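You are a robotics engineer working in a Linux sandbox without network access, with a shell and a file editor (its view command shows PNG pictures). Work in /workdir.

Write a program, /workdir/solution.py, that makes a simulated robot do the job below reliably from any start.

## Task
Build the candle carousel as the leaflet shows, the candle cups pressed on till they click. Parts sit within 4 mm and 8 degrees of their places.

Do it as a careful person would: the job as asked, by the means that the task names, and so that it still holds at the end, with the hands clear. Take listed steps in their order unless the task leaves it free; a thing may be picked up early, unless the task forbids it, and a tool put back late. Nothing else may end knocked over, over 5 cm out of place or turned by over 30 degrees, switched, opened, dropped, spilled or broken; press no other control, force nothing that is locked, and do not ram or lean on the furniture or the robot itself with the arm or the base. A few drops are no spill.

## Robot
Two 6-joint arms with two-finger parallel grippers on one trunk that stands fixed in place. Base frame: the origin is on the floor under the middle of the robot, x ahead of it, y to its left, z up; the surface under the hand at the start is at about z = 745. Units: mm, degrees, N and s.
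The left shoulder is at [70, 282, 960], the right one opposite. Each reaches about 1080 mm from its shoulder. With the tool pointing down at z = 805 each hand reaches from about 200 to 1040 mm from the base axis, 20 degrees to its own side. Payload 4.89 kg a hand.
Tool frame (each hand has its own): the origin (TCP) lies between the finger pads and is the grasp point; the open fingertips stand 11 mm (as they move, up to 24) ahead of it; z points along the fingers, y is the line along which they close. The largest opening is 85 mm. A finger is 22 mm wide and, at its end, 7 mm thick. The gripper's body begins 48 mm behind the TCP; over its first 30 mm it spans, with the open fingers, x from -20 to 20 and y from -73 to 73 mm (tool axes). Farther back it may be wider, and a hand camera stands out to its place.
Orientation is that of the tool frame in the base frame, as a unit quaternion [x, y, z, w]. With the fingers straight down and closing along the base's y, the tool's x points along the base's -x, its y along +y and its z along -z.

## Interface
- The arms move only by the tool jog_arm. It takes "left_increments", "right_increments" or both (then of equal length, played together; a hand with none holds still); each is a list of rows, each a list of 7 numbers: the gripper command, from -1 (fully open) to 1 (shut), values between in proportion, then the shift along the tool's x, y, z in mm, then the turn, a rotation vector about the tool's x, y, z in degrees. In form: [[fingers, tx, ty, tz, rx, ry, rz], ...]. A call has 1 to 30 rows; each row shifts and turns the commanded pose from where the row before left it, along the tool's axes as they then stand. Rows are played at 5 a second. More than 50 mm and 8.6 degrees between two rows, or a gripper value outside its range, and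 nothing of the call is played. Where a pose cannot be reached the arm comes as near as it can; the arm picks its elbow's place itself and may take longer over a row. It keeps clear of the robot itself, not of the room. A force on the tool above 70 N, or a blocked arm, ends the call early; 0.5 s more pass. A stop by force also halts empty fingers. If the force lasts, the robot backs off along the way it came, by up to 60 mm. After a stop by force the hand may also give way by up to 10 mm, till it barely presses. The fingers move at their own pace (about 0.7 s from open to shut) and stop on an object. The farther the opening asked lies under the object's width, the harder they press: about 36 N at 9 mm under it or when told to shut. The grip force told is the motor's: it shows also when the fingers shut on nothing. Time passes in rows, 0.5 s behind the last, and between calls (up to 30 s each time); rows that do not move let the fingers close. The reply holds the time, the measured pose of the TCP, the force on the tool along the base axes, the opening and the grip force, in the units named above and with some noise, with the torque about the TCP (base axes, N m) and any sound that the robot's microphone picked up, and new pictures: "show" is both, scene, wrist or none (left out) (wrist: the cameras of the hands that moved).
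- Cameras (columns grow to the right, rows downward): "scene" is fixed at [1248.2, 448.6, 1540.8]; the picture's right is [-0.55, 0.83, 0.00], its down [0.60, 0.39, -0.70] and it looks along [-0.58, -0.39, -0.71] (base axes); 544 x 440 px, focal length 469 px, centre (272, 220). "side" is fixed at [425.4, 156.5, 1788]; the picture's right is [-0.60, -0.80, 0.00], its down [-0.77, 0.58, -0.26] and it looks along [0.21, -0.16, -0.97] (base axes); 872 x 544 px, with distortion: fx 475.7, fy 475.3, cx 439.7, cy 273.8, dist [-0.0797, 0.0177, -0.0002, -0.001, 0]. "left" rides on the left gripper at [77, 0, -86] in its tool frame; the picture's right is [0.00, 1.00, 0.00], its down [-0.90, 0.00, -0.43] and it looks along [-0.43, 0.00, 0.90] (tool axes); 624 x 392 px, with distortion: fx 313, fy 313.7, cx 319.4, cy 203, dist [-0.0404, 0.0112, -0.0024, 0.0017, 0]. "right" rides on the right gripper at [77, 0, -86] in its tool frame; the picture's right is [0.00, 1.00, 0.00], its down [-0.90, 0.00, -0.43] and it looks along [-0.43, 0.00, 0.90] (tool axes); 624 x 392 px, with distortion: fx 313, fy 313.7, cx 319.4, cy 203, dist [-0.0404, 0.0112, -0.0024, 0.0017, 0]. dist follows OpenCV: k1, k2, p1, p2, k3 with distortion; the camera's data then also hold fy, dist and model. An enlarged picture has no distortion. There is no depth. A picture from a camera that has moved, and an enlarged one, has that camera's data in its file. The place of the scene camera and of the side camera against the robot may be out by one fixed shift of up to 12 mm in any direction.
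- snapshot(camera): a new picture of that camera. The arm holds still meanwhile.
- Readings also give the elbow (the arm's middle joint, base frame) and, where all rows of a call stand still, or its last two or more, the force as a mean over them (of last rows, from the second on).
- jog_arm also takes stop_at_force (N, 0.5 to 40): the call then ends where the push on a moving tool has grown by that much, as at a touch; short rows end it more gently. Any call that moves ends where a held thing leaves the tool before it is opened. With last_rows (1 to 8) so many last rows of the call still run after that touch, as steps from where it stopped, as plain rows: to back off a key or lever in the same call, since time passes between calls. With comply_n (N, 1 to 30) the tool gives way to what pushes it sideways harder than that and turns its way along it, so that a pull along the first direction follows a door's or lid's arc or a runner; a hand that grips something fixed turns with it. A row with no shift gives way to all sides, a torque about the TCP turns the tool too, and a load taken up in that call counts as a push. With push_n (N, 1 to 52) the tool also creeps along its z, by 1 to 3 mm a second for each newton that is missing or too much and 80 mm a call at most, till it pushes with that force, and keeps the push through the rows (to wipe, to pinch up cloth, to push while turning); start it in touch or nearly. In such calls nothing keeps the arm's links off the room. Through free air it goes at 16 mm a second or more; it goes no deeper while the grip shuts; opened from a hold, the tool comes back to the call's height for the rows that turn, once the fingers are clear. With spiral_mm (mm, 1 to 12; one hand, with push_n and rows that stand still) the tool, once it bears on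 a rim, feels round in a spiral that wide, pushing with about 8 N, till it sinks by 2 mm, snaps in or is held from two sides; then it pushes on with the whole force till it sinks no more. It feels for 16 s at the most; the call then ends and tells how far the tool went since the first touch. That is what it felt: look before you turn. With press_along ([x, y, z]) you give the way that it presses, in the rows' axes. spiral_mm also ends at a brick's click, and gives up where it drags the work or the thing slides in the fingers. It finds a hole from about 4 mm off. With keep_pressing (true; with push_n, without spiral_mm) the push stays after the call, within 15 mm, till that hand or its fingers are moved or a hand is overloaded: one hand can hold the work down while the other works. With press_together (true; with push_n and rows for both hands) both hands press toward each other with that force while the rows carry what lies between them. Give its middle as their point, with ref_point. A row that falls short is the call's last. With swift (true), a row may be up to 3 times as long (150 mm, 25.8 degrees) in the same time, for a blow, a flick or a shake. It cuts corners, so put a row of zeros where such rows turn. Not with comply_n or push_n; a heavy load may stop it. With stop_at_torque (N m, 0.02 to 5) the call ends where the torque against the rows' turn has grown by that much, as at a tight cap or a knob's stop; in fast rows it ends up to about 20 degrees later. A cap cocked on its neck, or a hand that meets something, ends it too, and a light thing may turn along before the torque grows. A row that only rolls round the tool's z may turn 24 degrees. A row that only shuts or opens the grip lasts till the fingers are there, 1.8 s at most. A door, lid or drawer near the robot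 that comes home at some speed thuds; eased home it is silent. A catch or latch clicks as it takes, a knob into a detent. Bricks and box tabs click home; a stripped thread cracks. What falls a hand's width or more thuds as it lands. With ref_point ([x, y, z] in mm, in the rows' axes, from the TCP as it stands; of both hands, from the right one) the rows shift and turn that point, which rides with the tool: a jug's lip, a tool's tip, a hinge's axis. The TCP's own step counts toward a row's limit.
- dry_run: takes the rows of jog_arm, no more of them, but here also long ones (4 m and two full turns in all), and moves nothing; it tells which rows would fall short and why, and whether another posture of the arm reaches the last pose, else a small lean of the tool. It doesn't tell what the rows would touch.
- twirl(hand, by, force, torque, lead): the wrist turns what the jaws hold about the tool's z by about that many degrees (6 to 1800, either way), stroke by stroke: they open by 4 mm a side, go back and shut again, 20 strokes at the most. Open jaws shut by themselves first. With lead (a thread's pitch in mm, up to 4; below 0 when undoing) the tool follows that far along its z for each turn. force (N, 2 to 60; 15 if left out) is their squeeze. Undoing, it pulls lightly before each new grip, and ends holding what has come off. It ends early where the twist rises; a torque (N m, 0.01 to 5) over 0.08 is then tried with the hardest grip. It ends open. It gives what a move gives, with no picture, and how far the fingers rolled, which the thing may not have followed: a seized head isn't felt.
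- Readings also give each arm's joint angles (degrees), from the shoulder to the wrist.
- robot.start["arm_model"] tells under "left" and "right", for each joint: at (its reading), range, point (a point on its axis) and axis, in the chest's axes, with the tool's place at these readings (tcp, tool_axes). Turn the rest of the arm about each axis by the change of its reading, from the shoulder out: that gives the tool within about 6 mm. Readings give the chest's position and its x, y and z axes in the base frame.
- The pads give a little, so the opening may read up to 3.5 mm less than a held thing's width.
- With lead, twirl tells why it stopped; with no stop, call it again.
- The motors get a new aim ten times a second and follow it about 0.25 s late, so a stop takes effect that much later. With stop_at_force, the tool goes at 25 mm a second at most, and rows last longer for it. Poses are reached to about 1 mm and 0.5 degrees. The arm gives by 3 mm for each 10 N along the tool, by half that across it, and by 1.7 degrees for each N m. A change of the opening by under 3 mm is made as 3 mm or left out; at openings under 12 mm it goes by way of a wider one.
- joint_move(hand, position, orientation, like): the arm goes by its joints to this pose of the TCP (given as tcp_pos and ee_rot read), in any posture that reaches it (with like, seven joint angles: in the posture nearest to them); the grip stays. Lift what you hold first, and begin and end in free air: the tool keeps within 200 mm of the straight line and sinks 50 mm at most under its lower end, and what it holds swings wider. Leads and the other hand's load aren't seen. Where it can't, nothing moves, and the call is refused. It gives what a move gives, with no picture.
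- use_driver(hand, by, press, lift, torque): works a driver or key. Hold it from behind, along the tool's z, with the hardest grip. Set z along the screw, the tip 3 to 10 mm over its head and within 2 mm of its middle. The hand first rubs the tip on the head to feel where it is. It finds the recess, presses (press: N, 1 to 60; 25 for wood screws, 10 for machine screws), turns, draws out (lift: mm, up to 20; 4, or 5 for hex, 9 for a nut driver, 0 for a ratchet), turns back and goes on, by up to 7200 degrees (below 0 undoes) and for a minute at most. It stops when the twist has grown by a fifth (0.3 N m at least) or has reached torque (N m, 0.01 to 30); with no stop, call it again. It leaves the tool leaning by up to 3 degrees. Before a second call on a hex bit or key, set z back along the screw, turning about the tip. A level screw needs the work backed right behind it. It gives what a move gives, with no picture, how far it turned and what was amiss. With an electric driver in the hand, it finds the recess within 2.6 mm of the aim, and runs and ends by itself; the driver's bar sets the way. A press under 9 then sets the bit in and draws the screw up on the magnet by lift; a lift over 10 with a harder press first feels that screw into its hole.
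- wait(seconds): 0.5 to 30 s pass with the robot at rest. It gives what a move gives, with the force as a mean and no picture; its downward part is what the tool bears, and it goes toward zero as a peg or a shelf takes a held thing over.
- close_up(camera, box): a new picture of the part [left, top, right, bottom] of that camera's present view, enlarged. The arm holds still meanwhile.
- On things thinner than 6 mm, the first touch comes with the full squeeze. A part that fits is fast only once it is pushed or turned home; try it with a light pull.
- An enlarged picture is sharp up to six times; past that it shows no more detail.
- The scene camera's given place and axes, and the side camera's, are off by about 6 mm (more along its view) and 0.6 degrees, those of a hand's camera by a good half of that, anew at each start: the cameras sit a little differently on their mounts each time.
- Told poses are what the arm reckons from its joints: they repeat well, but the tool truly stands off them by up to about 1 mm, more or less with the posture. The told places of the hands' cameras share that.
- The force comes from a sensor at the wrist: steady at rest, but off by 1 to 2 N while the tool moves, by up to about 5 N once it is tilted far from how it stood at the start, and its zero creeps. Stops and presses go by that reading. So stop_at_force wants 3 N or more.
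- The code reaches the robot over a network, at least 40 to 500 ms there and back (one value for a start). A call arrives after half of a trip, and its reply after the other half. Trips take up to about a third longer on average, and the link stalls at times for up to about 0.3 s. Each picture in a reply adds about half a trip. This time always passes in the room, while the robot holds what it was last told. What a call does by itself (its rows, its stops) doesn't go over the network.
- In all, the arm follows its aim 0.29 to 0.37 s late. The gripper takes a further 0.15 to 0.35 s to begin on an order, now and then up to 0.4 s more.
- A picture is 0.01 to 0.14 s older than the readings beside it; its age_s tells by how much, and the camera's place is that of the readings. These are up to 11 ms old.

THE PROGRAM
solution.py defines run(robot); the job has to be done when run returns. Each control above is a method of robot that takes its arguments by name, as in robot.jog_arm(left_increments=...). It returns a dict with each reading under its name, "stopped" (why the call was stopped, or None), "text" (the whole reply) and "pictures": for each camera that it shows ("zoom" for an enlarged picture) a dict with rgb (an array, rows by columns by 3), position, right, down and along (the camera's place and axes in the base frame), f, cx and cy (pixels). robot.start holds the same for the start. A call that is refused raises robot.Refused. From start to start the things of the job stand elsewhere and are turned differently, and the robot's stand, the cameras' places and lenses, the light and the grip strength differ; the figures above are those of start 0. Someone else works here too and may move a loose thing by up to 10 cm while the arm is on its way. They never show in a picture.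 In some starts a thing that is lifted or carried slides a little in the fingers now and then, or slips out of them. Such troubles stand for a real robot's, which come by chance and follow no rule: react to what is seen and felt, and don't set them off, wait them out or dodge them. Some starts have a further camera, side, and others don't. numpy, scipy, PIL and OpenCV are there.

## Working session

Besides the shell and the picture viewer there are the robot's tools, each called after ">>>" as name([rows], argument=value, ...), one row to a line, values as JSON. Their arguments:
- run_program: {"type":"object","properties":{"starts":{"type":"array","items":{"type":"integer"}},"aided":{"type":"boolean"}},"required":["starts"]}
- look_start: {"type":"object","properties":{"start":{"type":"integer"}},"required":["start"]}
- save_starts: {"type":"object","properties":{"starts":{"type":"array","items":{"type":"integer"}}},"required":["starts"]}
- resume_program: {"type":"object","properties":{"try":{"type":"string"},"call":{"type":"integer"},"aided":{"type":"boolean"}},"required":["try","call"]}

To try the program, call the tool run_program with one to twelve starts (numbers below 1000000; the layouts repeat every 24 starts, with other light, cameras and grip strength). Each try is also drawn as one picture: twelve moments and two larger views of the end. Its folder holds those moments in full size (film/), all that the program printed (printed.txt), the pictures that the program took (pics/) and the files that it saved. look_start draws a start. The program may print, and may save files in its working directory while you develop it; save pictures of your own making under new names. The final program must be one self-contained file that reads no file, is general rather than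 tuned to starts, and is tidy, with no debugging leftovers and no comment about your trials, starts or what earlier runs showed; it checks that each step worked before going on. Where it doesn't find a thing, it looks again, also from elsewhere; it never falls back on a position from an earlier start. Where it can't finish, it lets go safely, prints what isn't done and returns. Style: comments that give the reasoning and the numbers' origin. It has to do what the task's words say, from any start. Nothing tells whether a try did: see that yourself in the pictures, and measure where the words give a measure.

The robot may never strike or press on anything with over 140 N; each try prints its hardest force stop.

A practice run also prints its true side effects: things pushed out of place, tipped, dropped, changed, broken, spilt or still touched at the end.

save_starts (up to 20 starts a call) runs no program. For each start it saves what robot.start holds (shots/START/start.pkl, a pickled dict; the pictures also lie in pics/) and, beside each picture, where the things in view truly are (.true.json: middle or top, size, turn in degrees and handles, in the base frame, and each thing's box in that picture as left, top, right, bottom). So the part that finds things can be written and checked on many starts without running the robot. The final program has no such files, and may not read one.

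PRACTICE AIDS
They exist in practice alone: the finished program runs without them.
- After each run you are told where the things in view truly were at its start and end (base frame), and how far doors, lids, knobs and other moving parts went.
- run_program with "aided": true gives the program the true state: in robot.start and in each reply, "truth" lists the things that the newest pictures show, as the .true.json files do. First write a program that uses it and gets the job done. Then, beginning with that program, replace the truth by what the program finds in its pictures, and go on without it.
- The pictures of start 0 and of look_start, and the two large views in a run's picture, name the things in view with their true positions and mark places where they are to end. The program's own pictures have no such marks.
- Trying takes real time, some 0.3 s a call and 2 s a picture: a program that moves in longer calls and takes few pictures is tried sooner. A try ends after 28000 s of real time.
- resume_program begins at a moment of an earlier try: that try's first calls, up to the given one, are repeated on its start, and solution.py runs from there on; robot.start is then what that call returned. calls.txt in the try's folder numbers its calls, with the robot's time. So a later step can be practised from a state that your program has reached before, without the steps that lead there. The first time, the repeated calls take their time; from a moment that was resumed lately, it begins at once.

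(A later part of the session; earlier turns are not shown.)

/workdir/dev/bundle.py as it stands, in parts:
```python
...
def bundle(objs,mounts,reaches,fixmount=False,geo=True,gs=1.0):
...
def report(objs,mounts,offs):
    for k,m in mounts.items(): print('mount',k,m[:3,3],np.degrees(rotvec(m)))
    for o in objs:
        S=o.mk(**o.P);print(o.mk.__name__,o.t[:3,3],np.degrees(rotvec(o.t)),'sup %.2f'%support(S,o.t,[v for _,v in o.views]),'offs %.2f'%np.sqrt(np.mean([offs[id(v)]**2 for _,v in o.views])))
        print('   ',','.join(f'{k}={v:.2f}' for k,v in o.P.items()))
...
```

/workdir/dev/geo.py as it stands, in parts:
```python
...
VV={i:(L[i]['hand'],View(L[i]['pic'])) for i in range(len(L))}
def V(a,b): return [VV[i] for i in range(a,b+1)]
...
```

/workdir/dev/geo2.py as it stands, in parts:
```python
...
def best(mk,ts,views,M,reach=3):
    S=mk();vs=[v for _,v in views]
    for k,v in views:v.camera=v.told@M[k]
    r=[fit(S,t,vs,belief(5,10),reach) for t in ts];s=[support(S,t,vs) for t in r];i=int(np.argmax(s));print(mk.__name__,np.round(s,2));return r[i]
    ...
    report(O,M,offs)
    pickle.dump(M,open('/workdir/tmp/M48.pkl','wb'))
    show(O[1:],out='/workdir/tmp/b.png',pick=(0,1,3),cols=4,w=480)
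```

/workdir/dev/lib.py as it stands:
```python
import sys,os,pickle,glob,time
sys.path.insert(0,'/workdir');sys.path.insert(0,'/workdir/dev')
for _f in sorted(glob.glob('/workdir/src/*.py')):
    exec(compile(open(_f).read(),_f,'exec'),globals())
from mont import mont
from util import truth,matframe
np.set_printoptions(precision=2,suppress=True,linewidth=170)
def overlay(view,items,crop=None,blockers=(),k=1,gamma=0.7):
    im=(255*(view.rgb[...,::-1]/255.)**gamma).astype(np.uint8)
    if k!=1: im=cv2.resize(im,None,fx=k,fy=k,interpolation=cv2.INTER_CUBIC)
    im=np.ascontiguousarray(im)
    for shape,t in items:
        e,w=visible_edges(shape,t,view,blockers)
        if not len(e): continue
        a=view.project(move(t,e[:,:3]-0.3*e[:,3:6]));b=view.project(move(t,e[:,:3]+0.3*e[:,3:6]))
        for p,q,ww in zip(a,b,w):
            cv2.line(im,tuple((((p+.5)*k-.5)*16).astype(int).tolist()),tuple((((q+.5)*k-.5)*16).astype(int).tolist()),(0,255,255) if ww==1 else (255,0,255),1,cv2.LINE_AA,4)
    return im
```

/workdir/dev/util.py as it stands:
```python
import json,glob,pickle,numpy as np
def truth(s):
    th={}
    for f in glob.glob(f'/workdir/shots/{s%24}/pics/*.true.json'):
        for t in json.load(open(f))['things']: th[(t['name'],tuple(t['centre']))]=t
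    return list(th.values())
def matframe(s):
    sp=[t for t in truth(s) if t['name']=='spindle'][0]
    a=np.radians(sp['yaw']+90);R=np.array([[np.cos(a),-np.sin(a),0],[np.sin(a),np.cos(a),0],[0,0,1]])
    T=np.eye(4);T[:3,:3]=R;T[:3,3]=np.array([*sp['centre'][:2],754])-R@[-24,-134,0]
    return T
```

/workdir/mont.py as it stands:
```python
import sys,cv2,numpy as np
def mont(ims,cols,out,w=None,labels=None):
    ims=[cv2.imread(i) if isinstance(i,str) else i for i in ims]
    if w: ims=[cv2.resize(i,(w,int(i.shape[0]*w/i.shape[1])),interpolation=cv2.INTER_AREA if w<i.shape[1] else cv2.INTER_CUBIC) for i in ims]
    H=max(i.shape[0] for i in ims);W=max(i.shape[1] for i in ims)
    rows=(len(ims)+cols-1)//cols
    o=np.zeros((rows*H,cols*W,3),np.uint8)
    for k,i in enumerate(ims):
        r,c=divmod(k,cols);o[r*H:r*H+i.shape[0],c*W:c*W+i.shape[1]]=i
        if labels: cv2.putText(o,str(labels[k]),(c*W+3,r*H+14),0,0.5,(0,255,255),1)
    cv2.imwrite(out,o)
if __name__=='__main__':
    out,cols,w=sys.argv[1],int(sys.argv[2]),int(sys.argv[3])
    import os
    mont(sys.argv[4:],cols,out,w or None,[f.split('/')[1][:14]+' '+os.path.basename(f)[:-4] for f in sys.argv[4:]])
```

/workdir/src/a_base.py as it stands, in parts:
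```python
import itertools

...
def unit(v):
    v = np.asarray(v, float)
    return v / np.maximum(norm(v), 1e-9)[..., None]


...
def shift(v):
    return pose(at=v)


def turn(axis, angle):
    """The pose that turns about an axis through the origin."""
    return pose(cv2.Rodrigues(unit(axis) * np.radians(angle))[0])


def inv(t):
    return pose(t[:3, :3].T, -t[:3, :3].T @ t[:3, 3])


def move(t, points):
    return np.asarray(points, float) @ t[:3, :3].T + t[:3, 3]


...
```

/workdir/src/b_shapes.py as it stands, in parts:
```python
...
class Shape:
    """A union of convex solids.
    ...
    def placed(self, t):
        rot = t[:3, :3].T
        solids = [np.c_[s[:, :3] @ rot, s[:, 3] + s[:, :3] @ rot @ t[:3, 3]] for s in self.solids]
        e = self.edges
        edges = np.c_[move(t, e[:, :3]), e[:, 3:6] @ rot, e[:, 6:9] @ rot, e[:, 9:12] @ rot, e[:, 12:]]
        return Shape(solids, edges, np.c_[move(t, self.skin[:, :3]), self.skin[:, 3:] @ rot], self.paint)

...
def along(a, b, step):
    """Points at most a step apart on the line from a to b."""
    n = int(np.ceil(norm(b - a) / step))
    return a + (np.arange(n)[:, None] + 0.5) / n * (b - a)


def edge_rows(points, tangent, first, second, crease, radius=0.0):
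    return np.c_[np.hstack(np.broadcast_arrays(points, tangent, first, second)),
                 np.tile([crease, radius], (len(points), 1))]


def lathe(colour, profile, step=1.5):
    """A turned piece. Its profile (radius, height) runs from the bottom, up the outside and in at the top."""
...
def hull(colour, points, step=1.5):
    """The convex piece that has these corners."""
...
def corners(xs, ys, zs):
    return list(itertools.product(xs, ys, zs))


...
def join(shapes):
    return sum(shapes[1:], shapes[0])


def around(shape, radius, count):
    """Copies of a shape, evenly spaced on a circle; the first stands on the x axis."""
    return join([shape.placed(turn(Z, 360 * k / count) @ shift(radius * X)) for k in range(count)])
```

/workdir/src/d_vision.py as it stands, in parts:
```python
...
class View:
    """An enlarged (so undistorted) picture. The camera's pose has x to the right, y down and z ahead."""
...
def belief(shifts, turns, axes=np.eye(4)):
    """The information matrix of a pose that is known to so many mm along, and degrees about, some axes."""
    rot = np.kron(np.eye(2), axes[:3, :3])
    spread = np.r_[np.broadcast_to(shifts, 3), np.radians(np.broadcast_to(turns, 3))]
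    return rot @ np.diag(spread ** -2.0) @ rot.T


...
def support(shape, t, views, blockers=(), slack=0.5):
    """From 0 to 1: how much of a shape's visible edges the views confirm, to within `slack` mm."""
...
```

View /workdir/tmp/b.png

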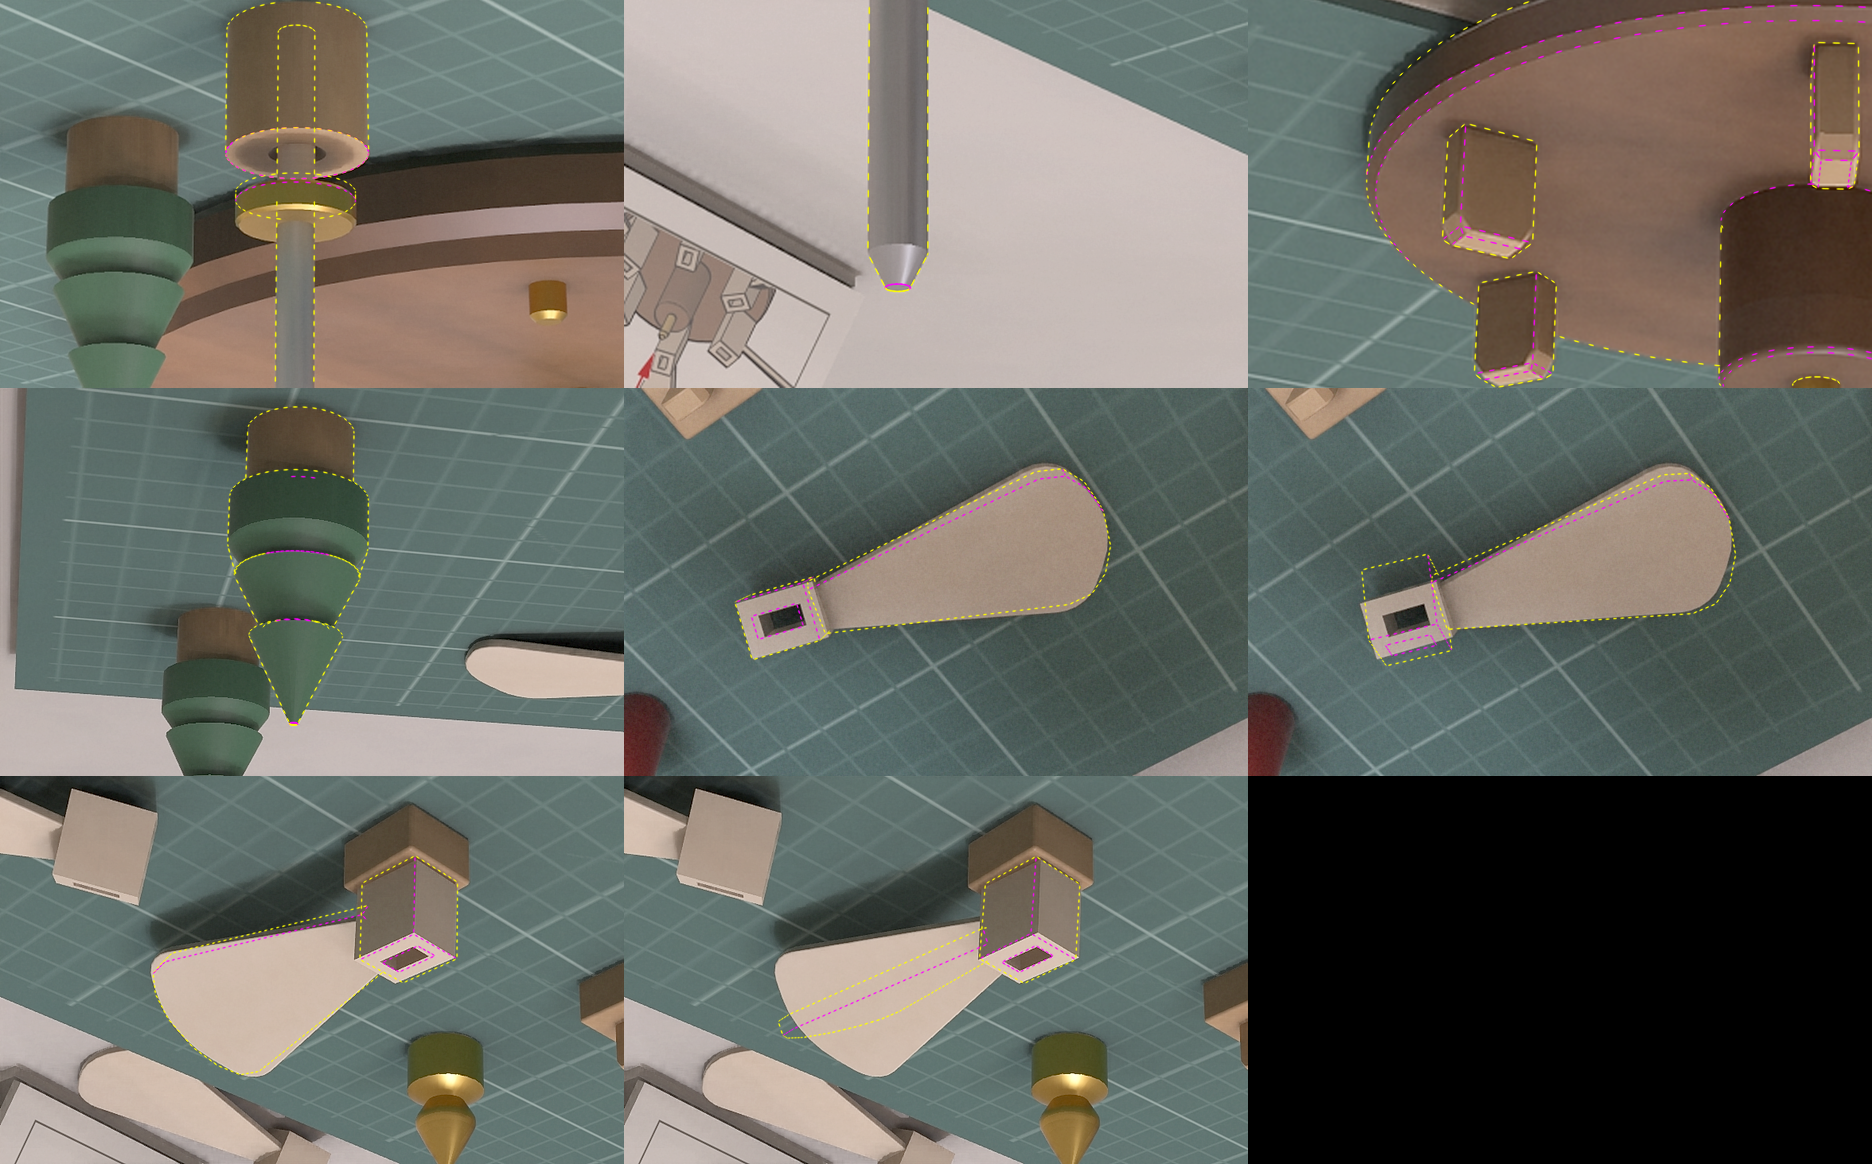

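```bash
cd /workdir && cat > dev/geo4.py <<'E'
from geo2 import *
M=pickle.load(open('/workdir/tmp/M48.pkl','rb'))
def spindle(r=2.5,z0=24.3,rc=8,z1=28,z2=137,rt=1,h=140):
    return lathe('steel',[(0,0),(r,0),(r,z2),(rt,h),(0,h)])+lathe('brass',[(0,z0),(rc,z0),(rc,z1),(0,z1)])
def hub(r=46,z1=4.5,c=1,rb=10,h=23.5,cb=.5,pr=2.4,ph=31.5,pc=1,rp=37,l=3.75,w=2,t=16.8,tc=.7,tz=15):
    z=z1+c
    return join([lathe('wood',[(0,0),(r,0),(r,z1),(r-c,z),(rb,z),(rb,h-cb),(rb-cb,h),(0,h)],2),lathe('brass',[(0,h),(pr,h),(pr,ph-pc),(pr-pc,ph),(0,ph)]),
      around(hull('wood',corners((-l,l),(-w,w),(z,tz))+corners((tc-l,l-tc),(tc-w,w-tc),[t])),rp,6)])
def vane(l=6.75,w=5.5,h=15,sl=4,sw=2.2,zc=8,pitch=30,th=1.2,w0=5,x1=57,w1=16,x2=61,w2=15,x3=64,w3=10,x4=66,w4=3):
    out=[(x,s*y,z) for x,y in((l,w0),(x1,w1),(x2,w2),(x3,w3),(x4,w4)) for s in(-1,1) for z in(-th,th)]
    blade=hull('beige',out);blade=blade.placed(shift([0,0,zc])@turn(X,pitch))
    blk=box('beige',(-l,l),(-w,w),(0,h));sl_=box('beige',(-sl,sl),(-sw,sw),(0,h))
    e=sl_.edges[np.abs(sl_.edges[:,5])<.5].copy();up=np.sign(e[:,2]-h/2)[:,None]*Z;e[:,6:9]=up;e[:,9:12]=up
    return Shape(blk.solids,np.vstack([blk.edges,e]),blk.skin,blk.paint)+blade
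def vp(c,yaw,roll): return shift(c)@turn(Z,yaw)@turn(X,roll)@shift([-29.5,0,-8])
tv=best(vane,[vp([826,338,760],159,-27)],V(24,29),M,4);ts=best(vane,[vp([864,-231,771],-2,0)],V(70,74),M,4)
a=Obj(vane,tv,V(24,29),prior=(5,10));b=Obj(vane,ts,V(70,74),prior=(5,10),share=a)
O=[Obj(spindle,shift([766,-145.9,754.3])@turn([-.8,1.1,0],1.36),V(80,90),prior=(3,(2,2,10))),Obj(hub,shift([649,-320.8,754.6])@turn(Z,28.8),V(58,63)),a,b]
bundle(O,M,[1.5,1],geo=False,fixmount=True)
offs=bundle(O[2:],M,[2,2,1.5,1.5,1],fixmount=True,gs=.5)
offs=bundle(O,M,[1,.7,.7,.5,.5,.5],fixmount=True,gs=.3);report(O,M,offs)
S=vane(**a.P)
ims=[overlay(VV[i][1],[(S,a.t)]) for i in(24,25,27)]+[overlay(VV[i][1],[(S,b.t)]) for i in(70,71,73)]
v=VV[91][1];v.camera=v.told@M['right']
for r in(-27,153):
    t=best(lambda:S,[vp([961,-178,751],-89,r)],[VV[91]],M,5);print(t[:3,3],t[:3,2]);ims.append(overlay(v,[(S,t)]))
mont(ims,3,'/workdir/tmp/b.png')
E
cd dev && python3 geo4.py
```

```text
vane [0.62]
vane [0.59]
mount left [ 1.58 -0.43 -0.09] [-0.25  0.08 -0.28]
mount right [-0.39  3.97  0.96] [0.24 0.36 0.27]
spindle [ 765.89 -145.88  754.02] [-0.81  1.13 -0.12] sup 0.85 offs 0.20
    r=2.49,z0=24.38,rc=7.93,z1=27.50,z2=137.33,rt=1.02,h=140.32
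hub [ 648.94 -320.85  754.62] [-0.07 -0.   28.77] sup 0.88 offs 0.16
    r=45.84,z1=4.47,c=0.96,rb=9.90,h=23.39,cb=0.42,pr=2.40,ph=31.35,pc=0.90,rp=36.95,l=3.72,w=1.97,t=16.20,tc=-0.00,tz=14.62
vane [854.29 330.   757.82] [-18.25 -34.55 157.11] sup 0.92 offs 0.07
    l=7.56,w=5.58,h=15.05,sl=4.07,sw=2.06,zc=8.03,pitch=27.95,th=0.84,w0=5.20,x1=53.86,w1=16.96,x2=59.18,w2=15.23,x3=63.24,w3=8.73,x4=65.26,w4=2.74
vane [ 835.55 -230.92  764.54] [-0.15  2.57 -1.97] sup 0.94 offs 0.18
    l=7.56,w=5.58,h=15.05,sl=4.07,sw=2.06,zc=8.03,pitch=27.95,th=0.84,w0=5.20,x1=53.86,w1=16.96,x2=59.18,w2=15.23,x3=63.24,w3=8.73,x4=65.26,w4=2.74
<lambda> [0.7]
[ 958.85 -149.25  746.87] [ 0.48 -0.09  0.87]
<lambda> [0.8]
[ 966.42 -150.32  760.33] [-0.47  0.09 -0.88]
```

View /workdir/tmp/b.png

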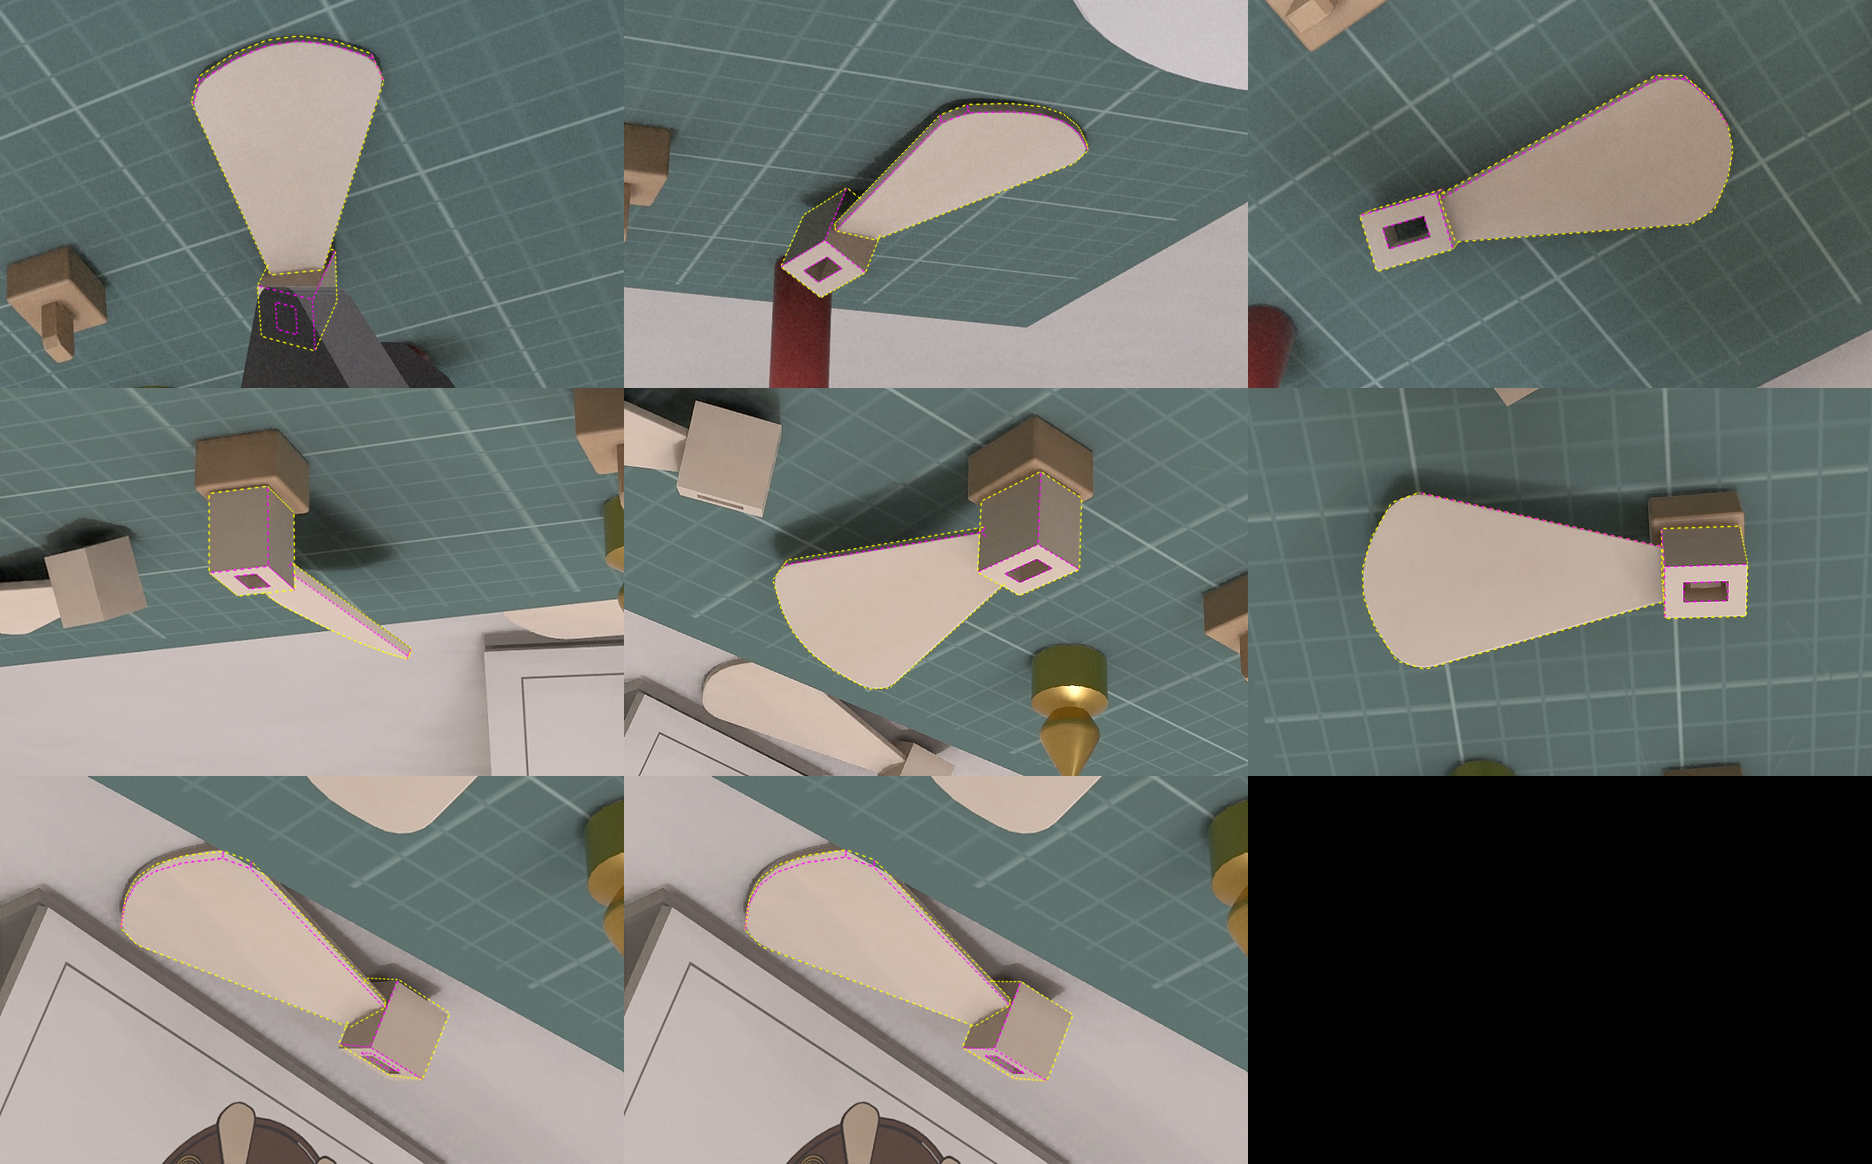

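```bash
cd /workdir/dev && python3 - <<'E'
from lib import *
L=pickle.load(open('/workdir/runs/008_start48/log.pkl','rb'))
L2=pickle.load(open('/workdir/runs/008_start14/log.pkl','rb'))
def c(p,x,y,k=4):
    im=(255*(p['pic']['rgb'][...,::-1]/255.)**.7).astype(np.uint8)
    return cv2.resize(im[y-48:y+49,x-78:x+78],None,fx=k,fy=k,interpolation=cv2.INTER_CUBIC)
g=lambda p:(255*(p['pic']['rgb'][...,::-1]/255.)**.7).astype(np.uint8)
mont([c(L[91],392,262),c(L[71],405,170),g(L2[0]),g(L2[1]),g(L2[3]),g(L[6]),g(L[8]),g(L[9]),g(L[11])],3,'/workdir/tmp/a.png',520)
E
```

```text
(no output)
```

View /workdir/tmp/a.png

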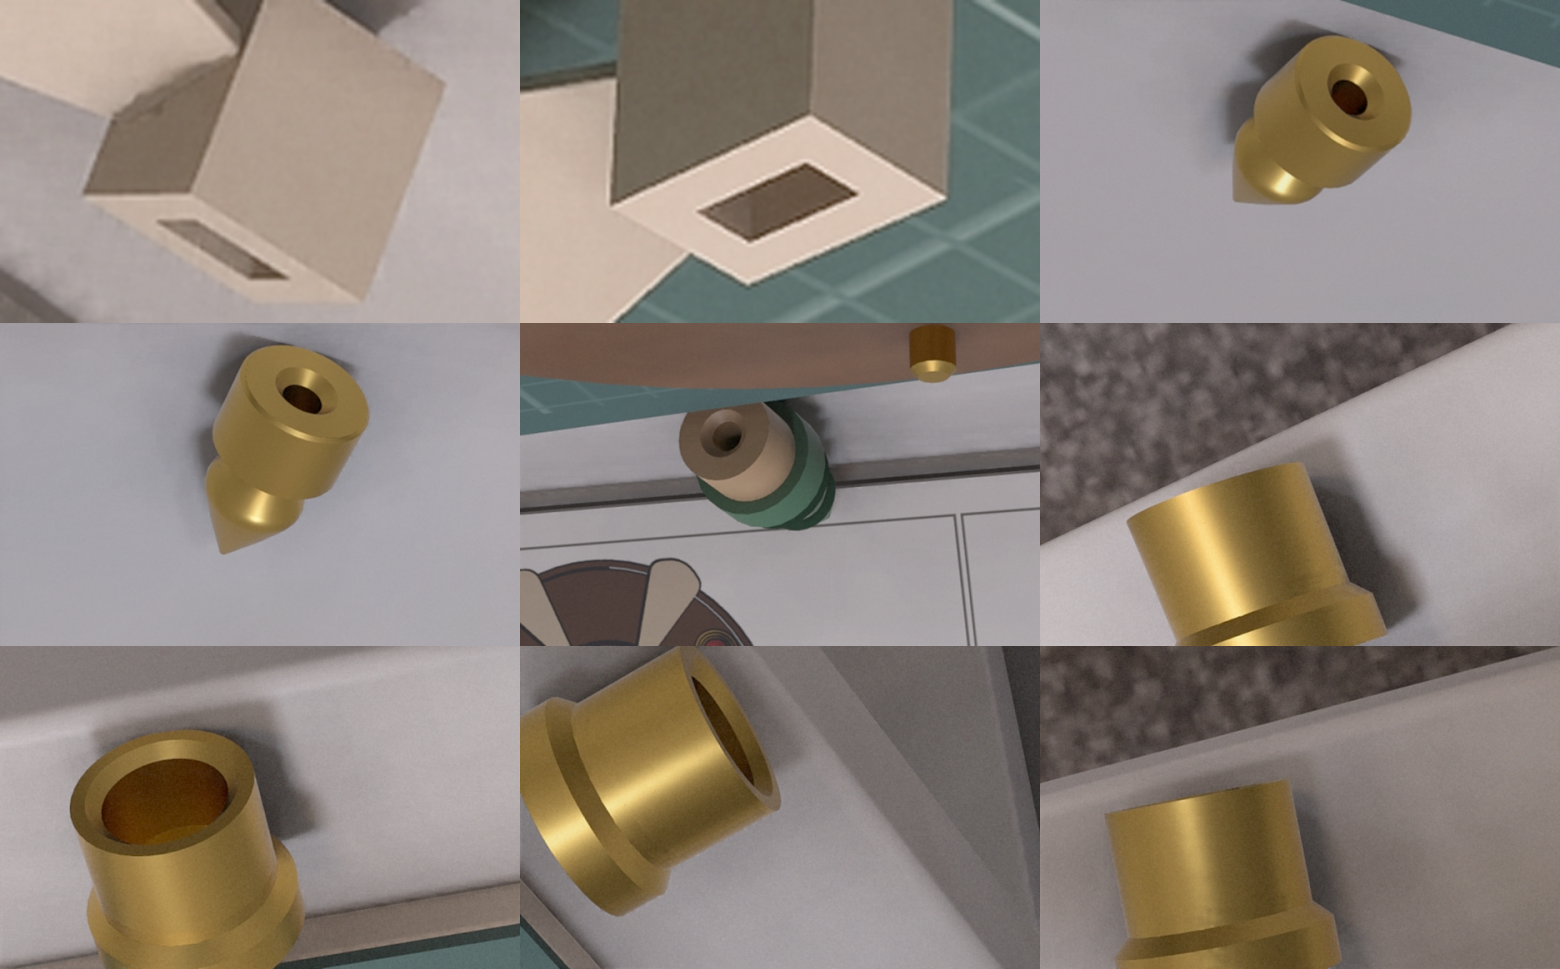

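```bash
cd /workdir && sed -i 's/^import itertools$/import functools\nimport itertools/' src/a_base.py && cat > src/c_parts.py <<'E'


# ---------------------------------------------------------------------------------------------
# The kit, the workplace and the gripper. Sizes were measured in enlarged pictures. A part's
# origin is the middle of its underside, as it sits in the carousel, with z up.
# ---------------------------------------------------------------------------------------------

def peg(colour, radius, foot, top):
    return lathe(colour, [(0, foot), (radius, foot), (radius, top - 1), (radius - 1, top), (0, top)])


def tab(foot):
    """The flat peg that takes a vane: 7.5 x 4 mm, 12 high, tapered at the top."""
    return hull("wood", corners((-3.75, 3.75), (-2, 2), (foot, foot + 10))
                + corners((-2.9, 2.9), (-1.2, 1.2), [foot + 11.6]))


def make_vane():
    """A block with an upright slot, and a blade along x that is pitched by 28 degrees."""
    block = box("beige", (-7.55, 7.55), (-5.55, 5.55), (0, 15))
    mouths = []
    for z, normal, x, y in ((15, Z, 4.05, 2.1), (0, -Z, 4.8, 2.9)):  # The lower mouth has a lead-in.
        rim = np.array([(x, y, z), (-x, y, z), (-x, -y, z), (x, -y, z)])
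        mouths += [edge_rows(along(a, b, 1.0), unit(b - a), normal, normal, 1)
                   for a, b in zip(rim, np.roll(rim, 1, 0))]
    block = Shape(block.solids, np.vstack([block.edges, *mouths]), block.skin, block.paint)
    outline = [(7.55, 5.2), (53.9, 17), (56.8, 16.7), (59.3, 15.1), (63.2, 8.9), (65.2, 2.9)]
    blade = hull("beige", [p for x, y in outline for p in corners([x], (-y, y), (-0.85, 0.85))])
    return block + blade.placed(shift(8 * Z) @ turn(X, 28))


PIN_CIRCLE, PEG_CIRCLE, TAB_CIRCLE = 74.0, 33.0, 37.0
BASE_TOP, BUSH_TOP = 17.9, 39.8
SOCKET = [(2.6, 1.4), (4, 0)]  # The chamfered mouth of the hole that goes over a 5 mm peg.

BASE = join([
    lathe("brown", [(0, 0), (93, 0), (93, 10.7), (88, 13.4), (88, BASE_TOP), (0, BASE_TOP)], 3),
    lathe("brass", [(0, BASE_TOP), (8.95, BASE_TOP), (8.95, 38.8), (7.95, BUSH_TOP), (4.1, BUSH_TOP),
                    (2.7, 38.4), (2.7, BASE_TOP)]),
    around(peg("brass", 2.92, BASE_TOP, 23.8), PIN_CIRCLE, 3)])

SHAPES = {
    "cup": lathe("brass", [(3, 1.4), (4.4, 0), (12.45, 0), (12.45, 4.9), (10.5, 7.05), (10.5, 21), (8.7, 21),
                           (7.25, 19.3), (7.25, 8)]),
    "spindle": lathe("steel", [(0, 0), (1.5, 0), (2.5, 1.5), (2.5, 137), (1, 140), (0, 140)])
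    + lathe("brass", [(2.5, 24.2), (7.95, 24.2), (7.95, 27.3), (2.5, 27.3)]),
    "turntable": lathe("white", [*SOCKET, (46, 0), (46.9, 1), (46.9, 5), (45.9, 6), (9, 6), (9, 23), (8, 24),
                                 (2.6, 24), (2.6, 2)], 2) + around(peg("wood", 2.4, 6, 14.9), PEG_CIRCLE, 3),
    "tree": lathe("wood", [*SOCKET, (8.5, 0), (8.5, 12), (0, 12)])
    + lathe("green", [(8.5, 12), (10.9, 12), (10.9, 20), (8, 24.3), (9.7, 24.9), (5.2, 34.1), (7.1, 34.9),
                      (0.55, 49), (0, 49)]),
    "candle": lathe("red", [(0, 0), (5.9, 0), (6.9, 1), (6.9, 46), (2.45, 56), (0, 56)])
    + lathe("white", [(0, 56), (0.8, 56), (0.8, 61.8), (0, 61.8)]),
    "hub": join([lathe("brown", [*SOCKET, (45, 0), (45.85, 0.9), (45.85, 5), (44.9, 6), (9.9, 6), (9.9, 23.5),
                                 (9.4, 24), (2.4, 24)], 2),
                 peg("brass", 2.4, 24, 32), around(tab(6), TAB_CIRCLE, 6)]),
    "vane": make_vane(),
    "finial": lathe("brass", [*SOCKET, (8.3, 0), (9, 0.7), (9, 11), (4.65, 14.1), (7.25, 19.2), (0.55, 32), (0, 32)]),
}

RING = lathe("wood", [(7.3, 0), (14.2, 0), (14.2, 10), (8.3, 10), (7.3, 9), (7.3, 0)])
STAND = box("wood", (-9, 9), (-8, 8), (0, 10)) + tab(10)
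HOLDER = lathe("wood", [(0, 0), (9.5, 0), (9.5, 18), (4, 18), (4, 0)])


def fingertip(opening):
    """How far the fingertips stand ahead of the TCP; they swing on links 57.2 mm long."""
    return -33 + np.sqrt(57.2 ** 2 - (opening / 2 - 5.5) ** 2)


PAD = box("black", (-11, 11), (0, 7.5), (-38, 0), 3)
FINGER = join([PAD, hull("black", corners((-7.5, 7.5), [7.5], (-2, -38)) + corners((-7.5, 7.5), [14], (-6, -38)), 3)])
PALM = join([box("black", (-19.5, 19.5), (-42, 42), (-100, -48), 6),
             lathe("black", [(0, -200), (40, -200), (40, -95), (0, -95)], 8),
             box("black", (66, 98), (-16, 16), (-119, -82), 6),  # the camera
             box("black", (35, 70), (-10, 10), (-122, -95), 6),  # its stalk
             box("black", (-57, -28), (-22, 22), (-123, -84), 6)])


@functools.lru_cache(None)
def gripper(opening):
    """The gripper's shape in the tool's frame."""
    y, z = opening / 2, fingertip(opening)
    links = [(y, z - 38), (y + 17, z - 33), (y + 33, z - 43), (y + 33, z - 52), (73, -72), (60, -85), (8, -60)]
    side = FINGER.placed(shift([0, y, z])) + hull("black", [(x, *p) for p in links for x in (-19.5, 19.5)], 4)
    return join([side, side.placed(turn(Z, 180)), PALM])
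E
cd dev && python3 - <<'E'
from lib import *
t0=time.time();g=gripper(20.0);print(time.time()-t0,len(g.planes),len(g.points),len(g.corners),{k:(len(s.planes),len(s.points),len(s.edges)) for k,s in SHAPES.items()})
for f in sorted(glob.glob('/workdir/runs/006_start*/log.pkl'))+glob.glob('/workdir/runs/007_start*/log.pkl'):
    L=pickle.load(open(f,'rb'));print(f,[(i,l['tag'],l['hand'][0],l['w'],'dist' in l['pic']) for i,l in enumerate(L)])
E
cat e2.py | head -40
```

```text
0.007059812545776367 90 2267 85 {'cup': (78, 527, 850), 'spindle': (104, 596, 3694), 'turntable': (286, 2157, 2099), 'tree': (182, 719, 1755), 'candle': (104, 419, 1676), 'hub': (242, 2630, 1961), 'vane': (20, 860, 406), 'finial': (130, 411, 1125)}
/workdir/runs/006_start0/log.pkl [(0, 'fing', 'l', 85.1, True), (1, 'fing', 'l', 64.3, True), (2, 'fing', 'l', 42.4, True), (3, 'fing', 'l', 29.1, True), (4, 'fing', 'l', 21.1, True), (5, 'fing', 'l', 12.5, True), (6, 'fing', 'l', 6.7, True), (7, 'fing', 'l', 0.0, True), (8, 'grip', 'r', 85.1, True), (9, 'grip', 'r', 85.1, False), (10, 'grip', 'r', 85.1, False), (11, 'grip', 'r', 85.1, False), (12, 'grip', 'r', 85.1, False), (13, 'grip', 'r', 85.1, True), (14, 'grip', 'r', 85.1, False), (15, 'grip', 'r', 85.1, False), (16, 'grip', 'r', 85.1, False), (17, 'grip', 'r', 85.1, False)]
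/workdir/runs/006_start1/log.pkl [(0, 'fing', 'l', 85.3, True), (1, 'fing', 'l', 64.4, True), (2, 'fing', 'l', 42.3, True), (3, 'fing', 'l', 30.4, True), (4, 'fing', 'l', 21.2, True), (5, 'fing', 'l', 12.5, True), (6, 'fing', 'l', 6.4, True), (7, 'fing', 'l', 0.0, True), (8, 'grip', 'r', 85.3, True), (9, 'grip', 'r', 85.3, False), (10, 'grip', 'r', 85.3, False), (11, 'grip', 'r', 85.3, False), (12, 'grip', 'r', 85.3, False), (13, 'grip', 'r', 85.3, True), (14, 'grip', 'r', 85.3, False), (15, 'grip', 'r', 85.3, False), (16, 'grip', 'r', 85.3, False), (17, 'grip', 'r', 85.3, False)]
/workdir/runs/006_start5/log.pkl [(0, 'fing', 'l', 85.2, True), (1, 'fing', 'l', 64.4, True), (2, 'fing', 'l', 42.4, True), (3, 'fing', 'l', 29.2, True), (4, 'fing', 'l', 21.2, True), (5, 'fing', 'l', 12.4, True), (6, 'fing', 'l', 6.8, True), (7, 'fing', 'l', 0.0, True), (8, 'grip', 'r', 85.2, True), (9, 'grip', 'r', 85.2, False), (10, 'grip', 'r', 85.2, False), (11, 'grip', 'r', 85.2, False), (12, 'grip', 'r', 85.2, False), (13, 'grip', 'r', 85.2, True), (14, 'grip', 'r', 85.2, False), (15, 'grip', 'r', 85.2, False), (16, 'grip', 'r', 85.2, False), (17, 'grip', 'r', 85.2, False)]
def run(robot):
    import time
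    x=X(robot)
    h='left'
    T=T_(DOWN,[700,200,950])
    x.move(h,T); print('move',x.err(h,T))
    for i in range(4):
        x.move(h,T); print('corr',x.err(h,T),x.last['clock'])
    for i in range(3):
        x.jog(h,[[-1,0,0,0,0,0,0]]); print('zero',x.err(h,T),x.last['clock'])
    x.last=robot.wait(seconds=2); print('wait',x.err(h,T))
    for d in (0.2,0.2,0.2,0.2,0.5,0.5,1,1,-0.2,-0.2,-0.5,-1,5,-5):
        x.jog(h,[[-1,0,d,0,0,0,0]]); print('dy',d,x.err(h,T),x.last['left_force'])
    for k in range(5):
        T=T_(rz(20*k)@ry(-8*k)@DOWN,[700+20*k,200+10*k,900])
        x.move(h,T); e=[x.err(h,T)]
        x.jog(h,[[-1,0,0,0,0,0,0]]*2); e.append(x.err(h,T))
        for i in range(2):
            x.move(h,T); e.append(x.err(h,T))
        print(k,[(a.tolist(),b.tolist()) for a,b in e])
    T=T_(DOWN,[700,200,950]);x.move(h,T)
    for k in range(4):
        x.jog(h,[[-1,0,0,5,0,0,0]]*4,stop_at_force=5); print('guard',x.err(h,T),x.last['clock'],x.last['stopped'],x.last['left_force'])
    # gripper views
    T=T_(DOWN,[700,100,960]);x.move(h,T);x.move(h,T)
    Rr=rx(64.5)@rz(90)@DOWN
    Tr=x.lookpose([680,100,1030],Rr,330)
    print(Tr)
    x.move('right',T_(DOWN,[650,-300,1050]))
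    x.move('right',Tr); print(x.err('right',Tr))
    for g in (-1,-0.5,0,0.3,0.5,0.7,0.85,1):
        x.jog(h,[[g,0,0,0,0,0,0]]*4); print('g',g,x.last['left_grip_width'],x.last['left_grasp_force'],x.last['clock'])
        x.snap('left','fing')
    for yaw in (0,90):
        T=T_(rz(yaw)@DOWN,[700,100,960]);x.move(h,T,g=-1);x.move(h,T)
        x.snap('right','grip');x.log[-1]['other']=x.pose('left');x.log[-1]['ow']=x.last['left_grip_width']
        for g in (-1,0,0.45,0.9):
            x.jog(h,[[g,0,0,0,0,0,0]]*4)
            x.zoom('right',[690,100,1015],95,'grip');x.log[-1]['other']=x.pose('left');x.log[-1]['ow']=x.last['left_grip_width']
    x.save()
```

```bash
cd /workdir/dev && cat >> lib.py <<'E'
def undist(p):
    if p.get('dist') is None or not np.any(p['dist']): return p
    K=np.array([[p['f'],0,p['cx']],[0,p.get('fy',p['f']),p['cy']],[0,0,1.]]);K2=K.copy();K2[1,1]=p['f']
    return {**p,'rgb':cv2.undistort(p['rgb'],K,np.array(p['dist']),None,K2),'dist':None}
E
python3 - <<'E'
from lib import *
M=pickle.load(open('/workdir/tmp/M48.pkl','rb'))
L=pickle.load(open('/workdir/runs/006_start0/log.pkl','rb'))
ims=[]
for i in (0,4,5):
    l=L[i];v=View(undist(l['pic']));g=gripper(l['w'])
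    t=fit(g,l['T'],[v],belief(3,.3),3,pivot=np.zeros(3));print(move(inv(l['T'])@t,[0,0,0]),support(g,t,[v]))
    ims.append(overlay(v,[(g,t)],k=2,gamma=.5)[396:,(0 if i==0 else 312):][:,:624])
for i in (9,11,12,14,16,17):
    l=L[i];v=View(l['pic']);g=gripper(l['ow'])
    t=fit(g,l['other'],[v],belief(3,.3),4,pivot=np.zeros(3))
    ims.append(overlay(v,[(g,t)],gamma=.6))
mont(ims,3,'/workdir/tmp/a.png')
E
```

```text
[0. 0. 0.] 0.0
[0. 0. 0.] 0.0
[0. 0. 0.] 0.0
```

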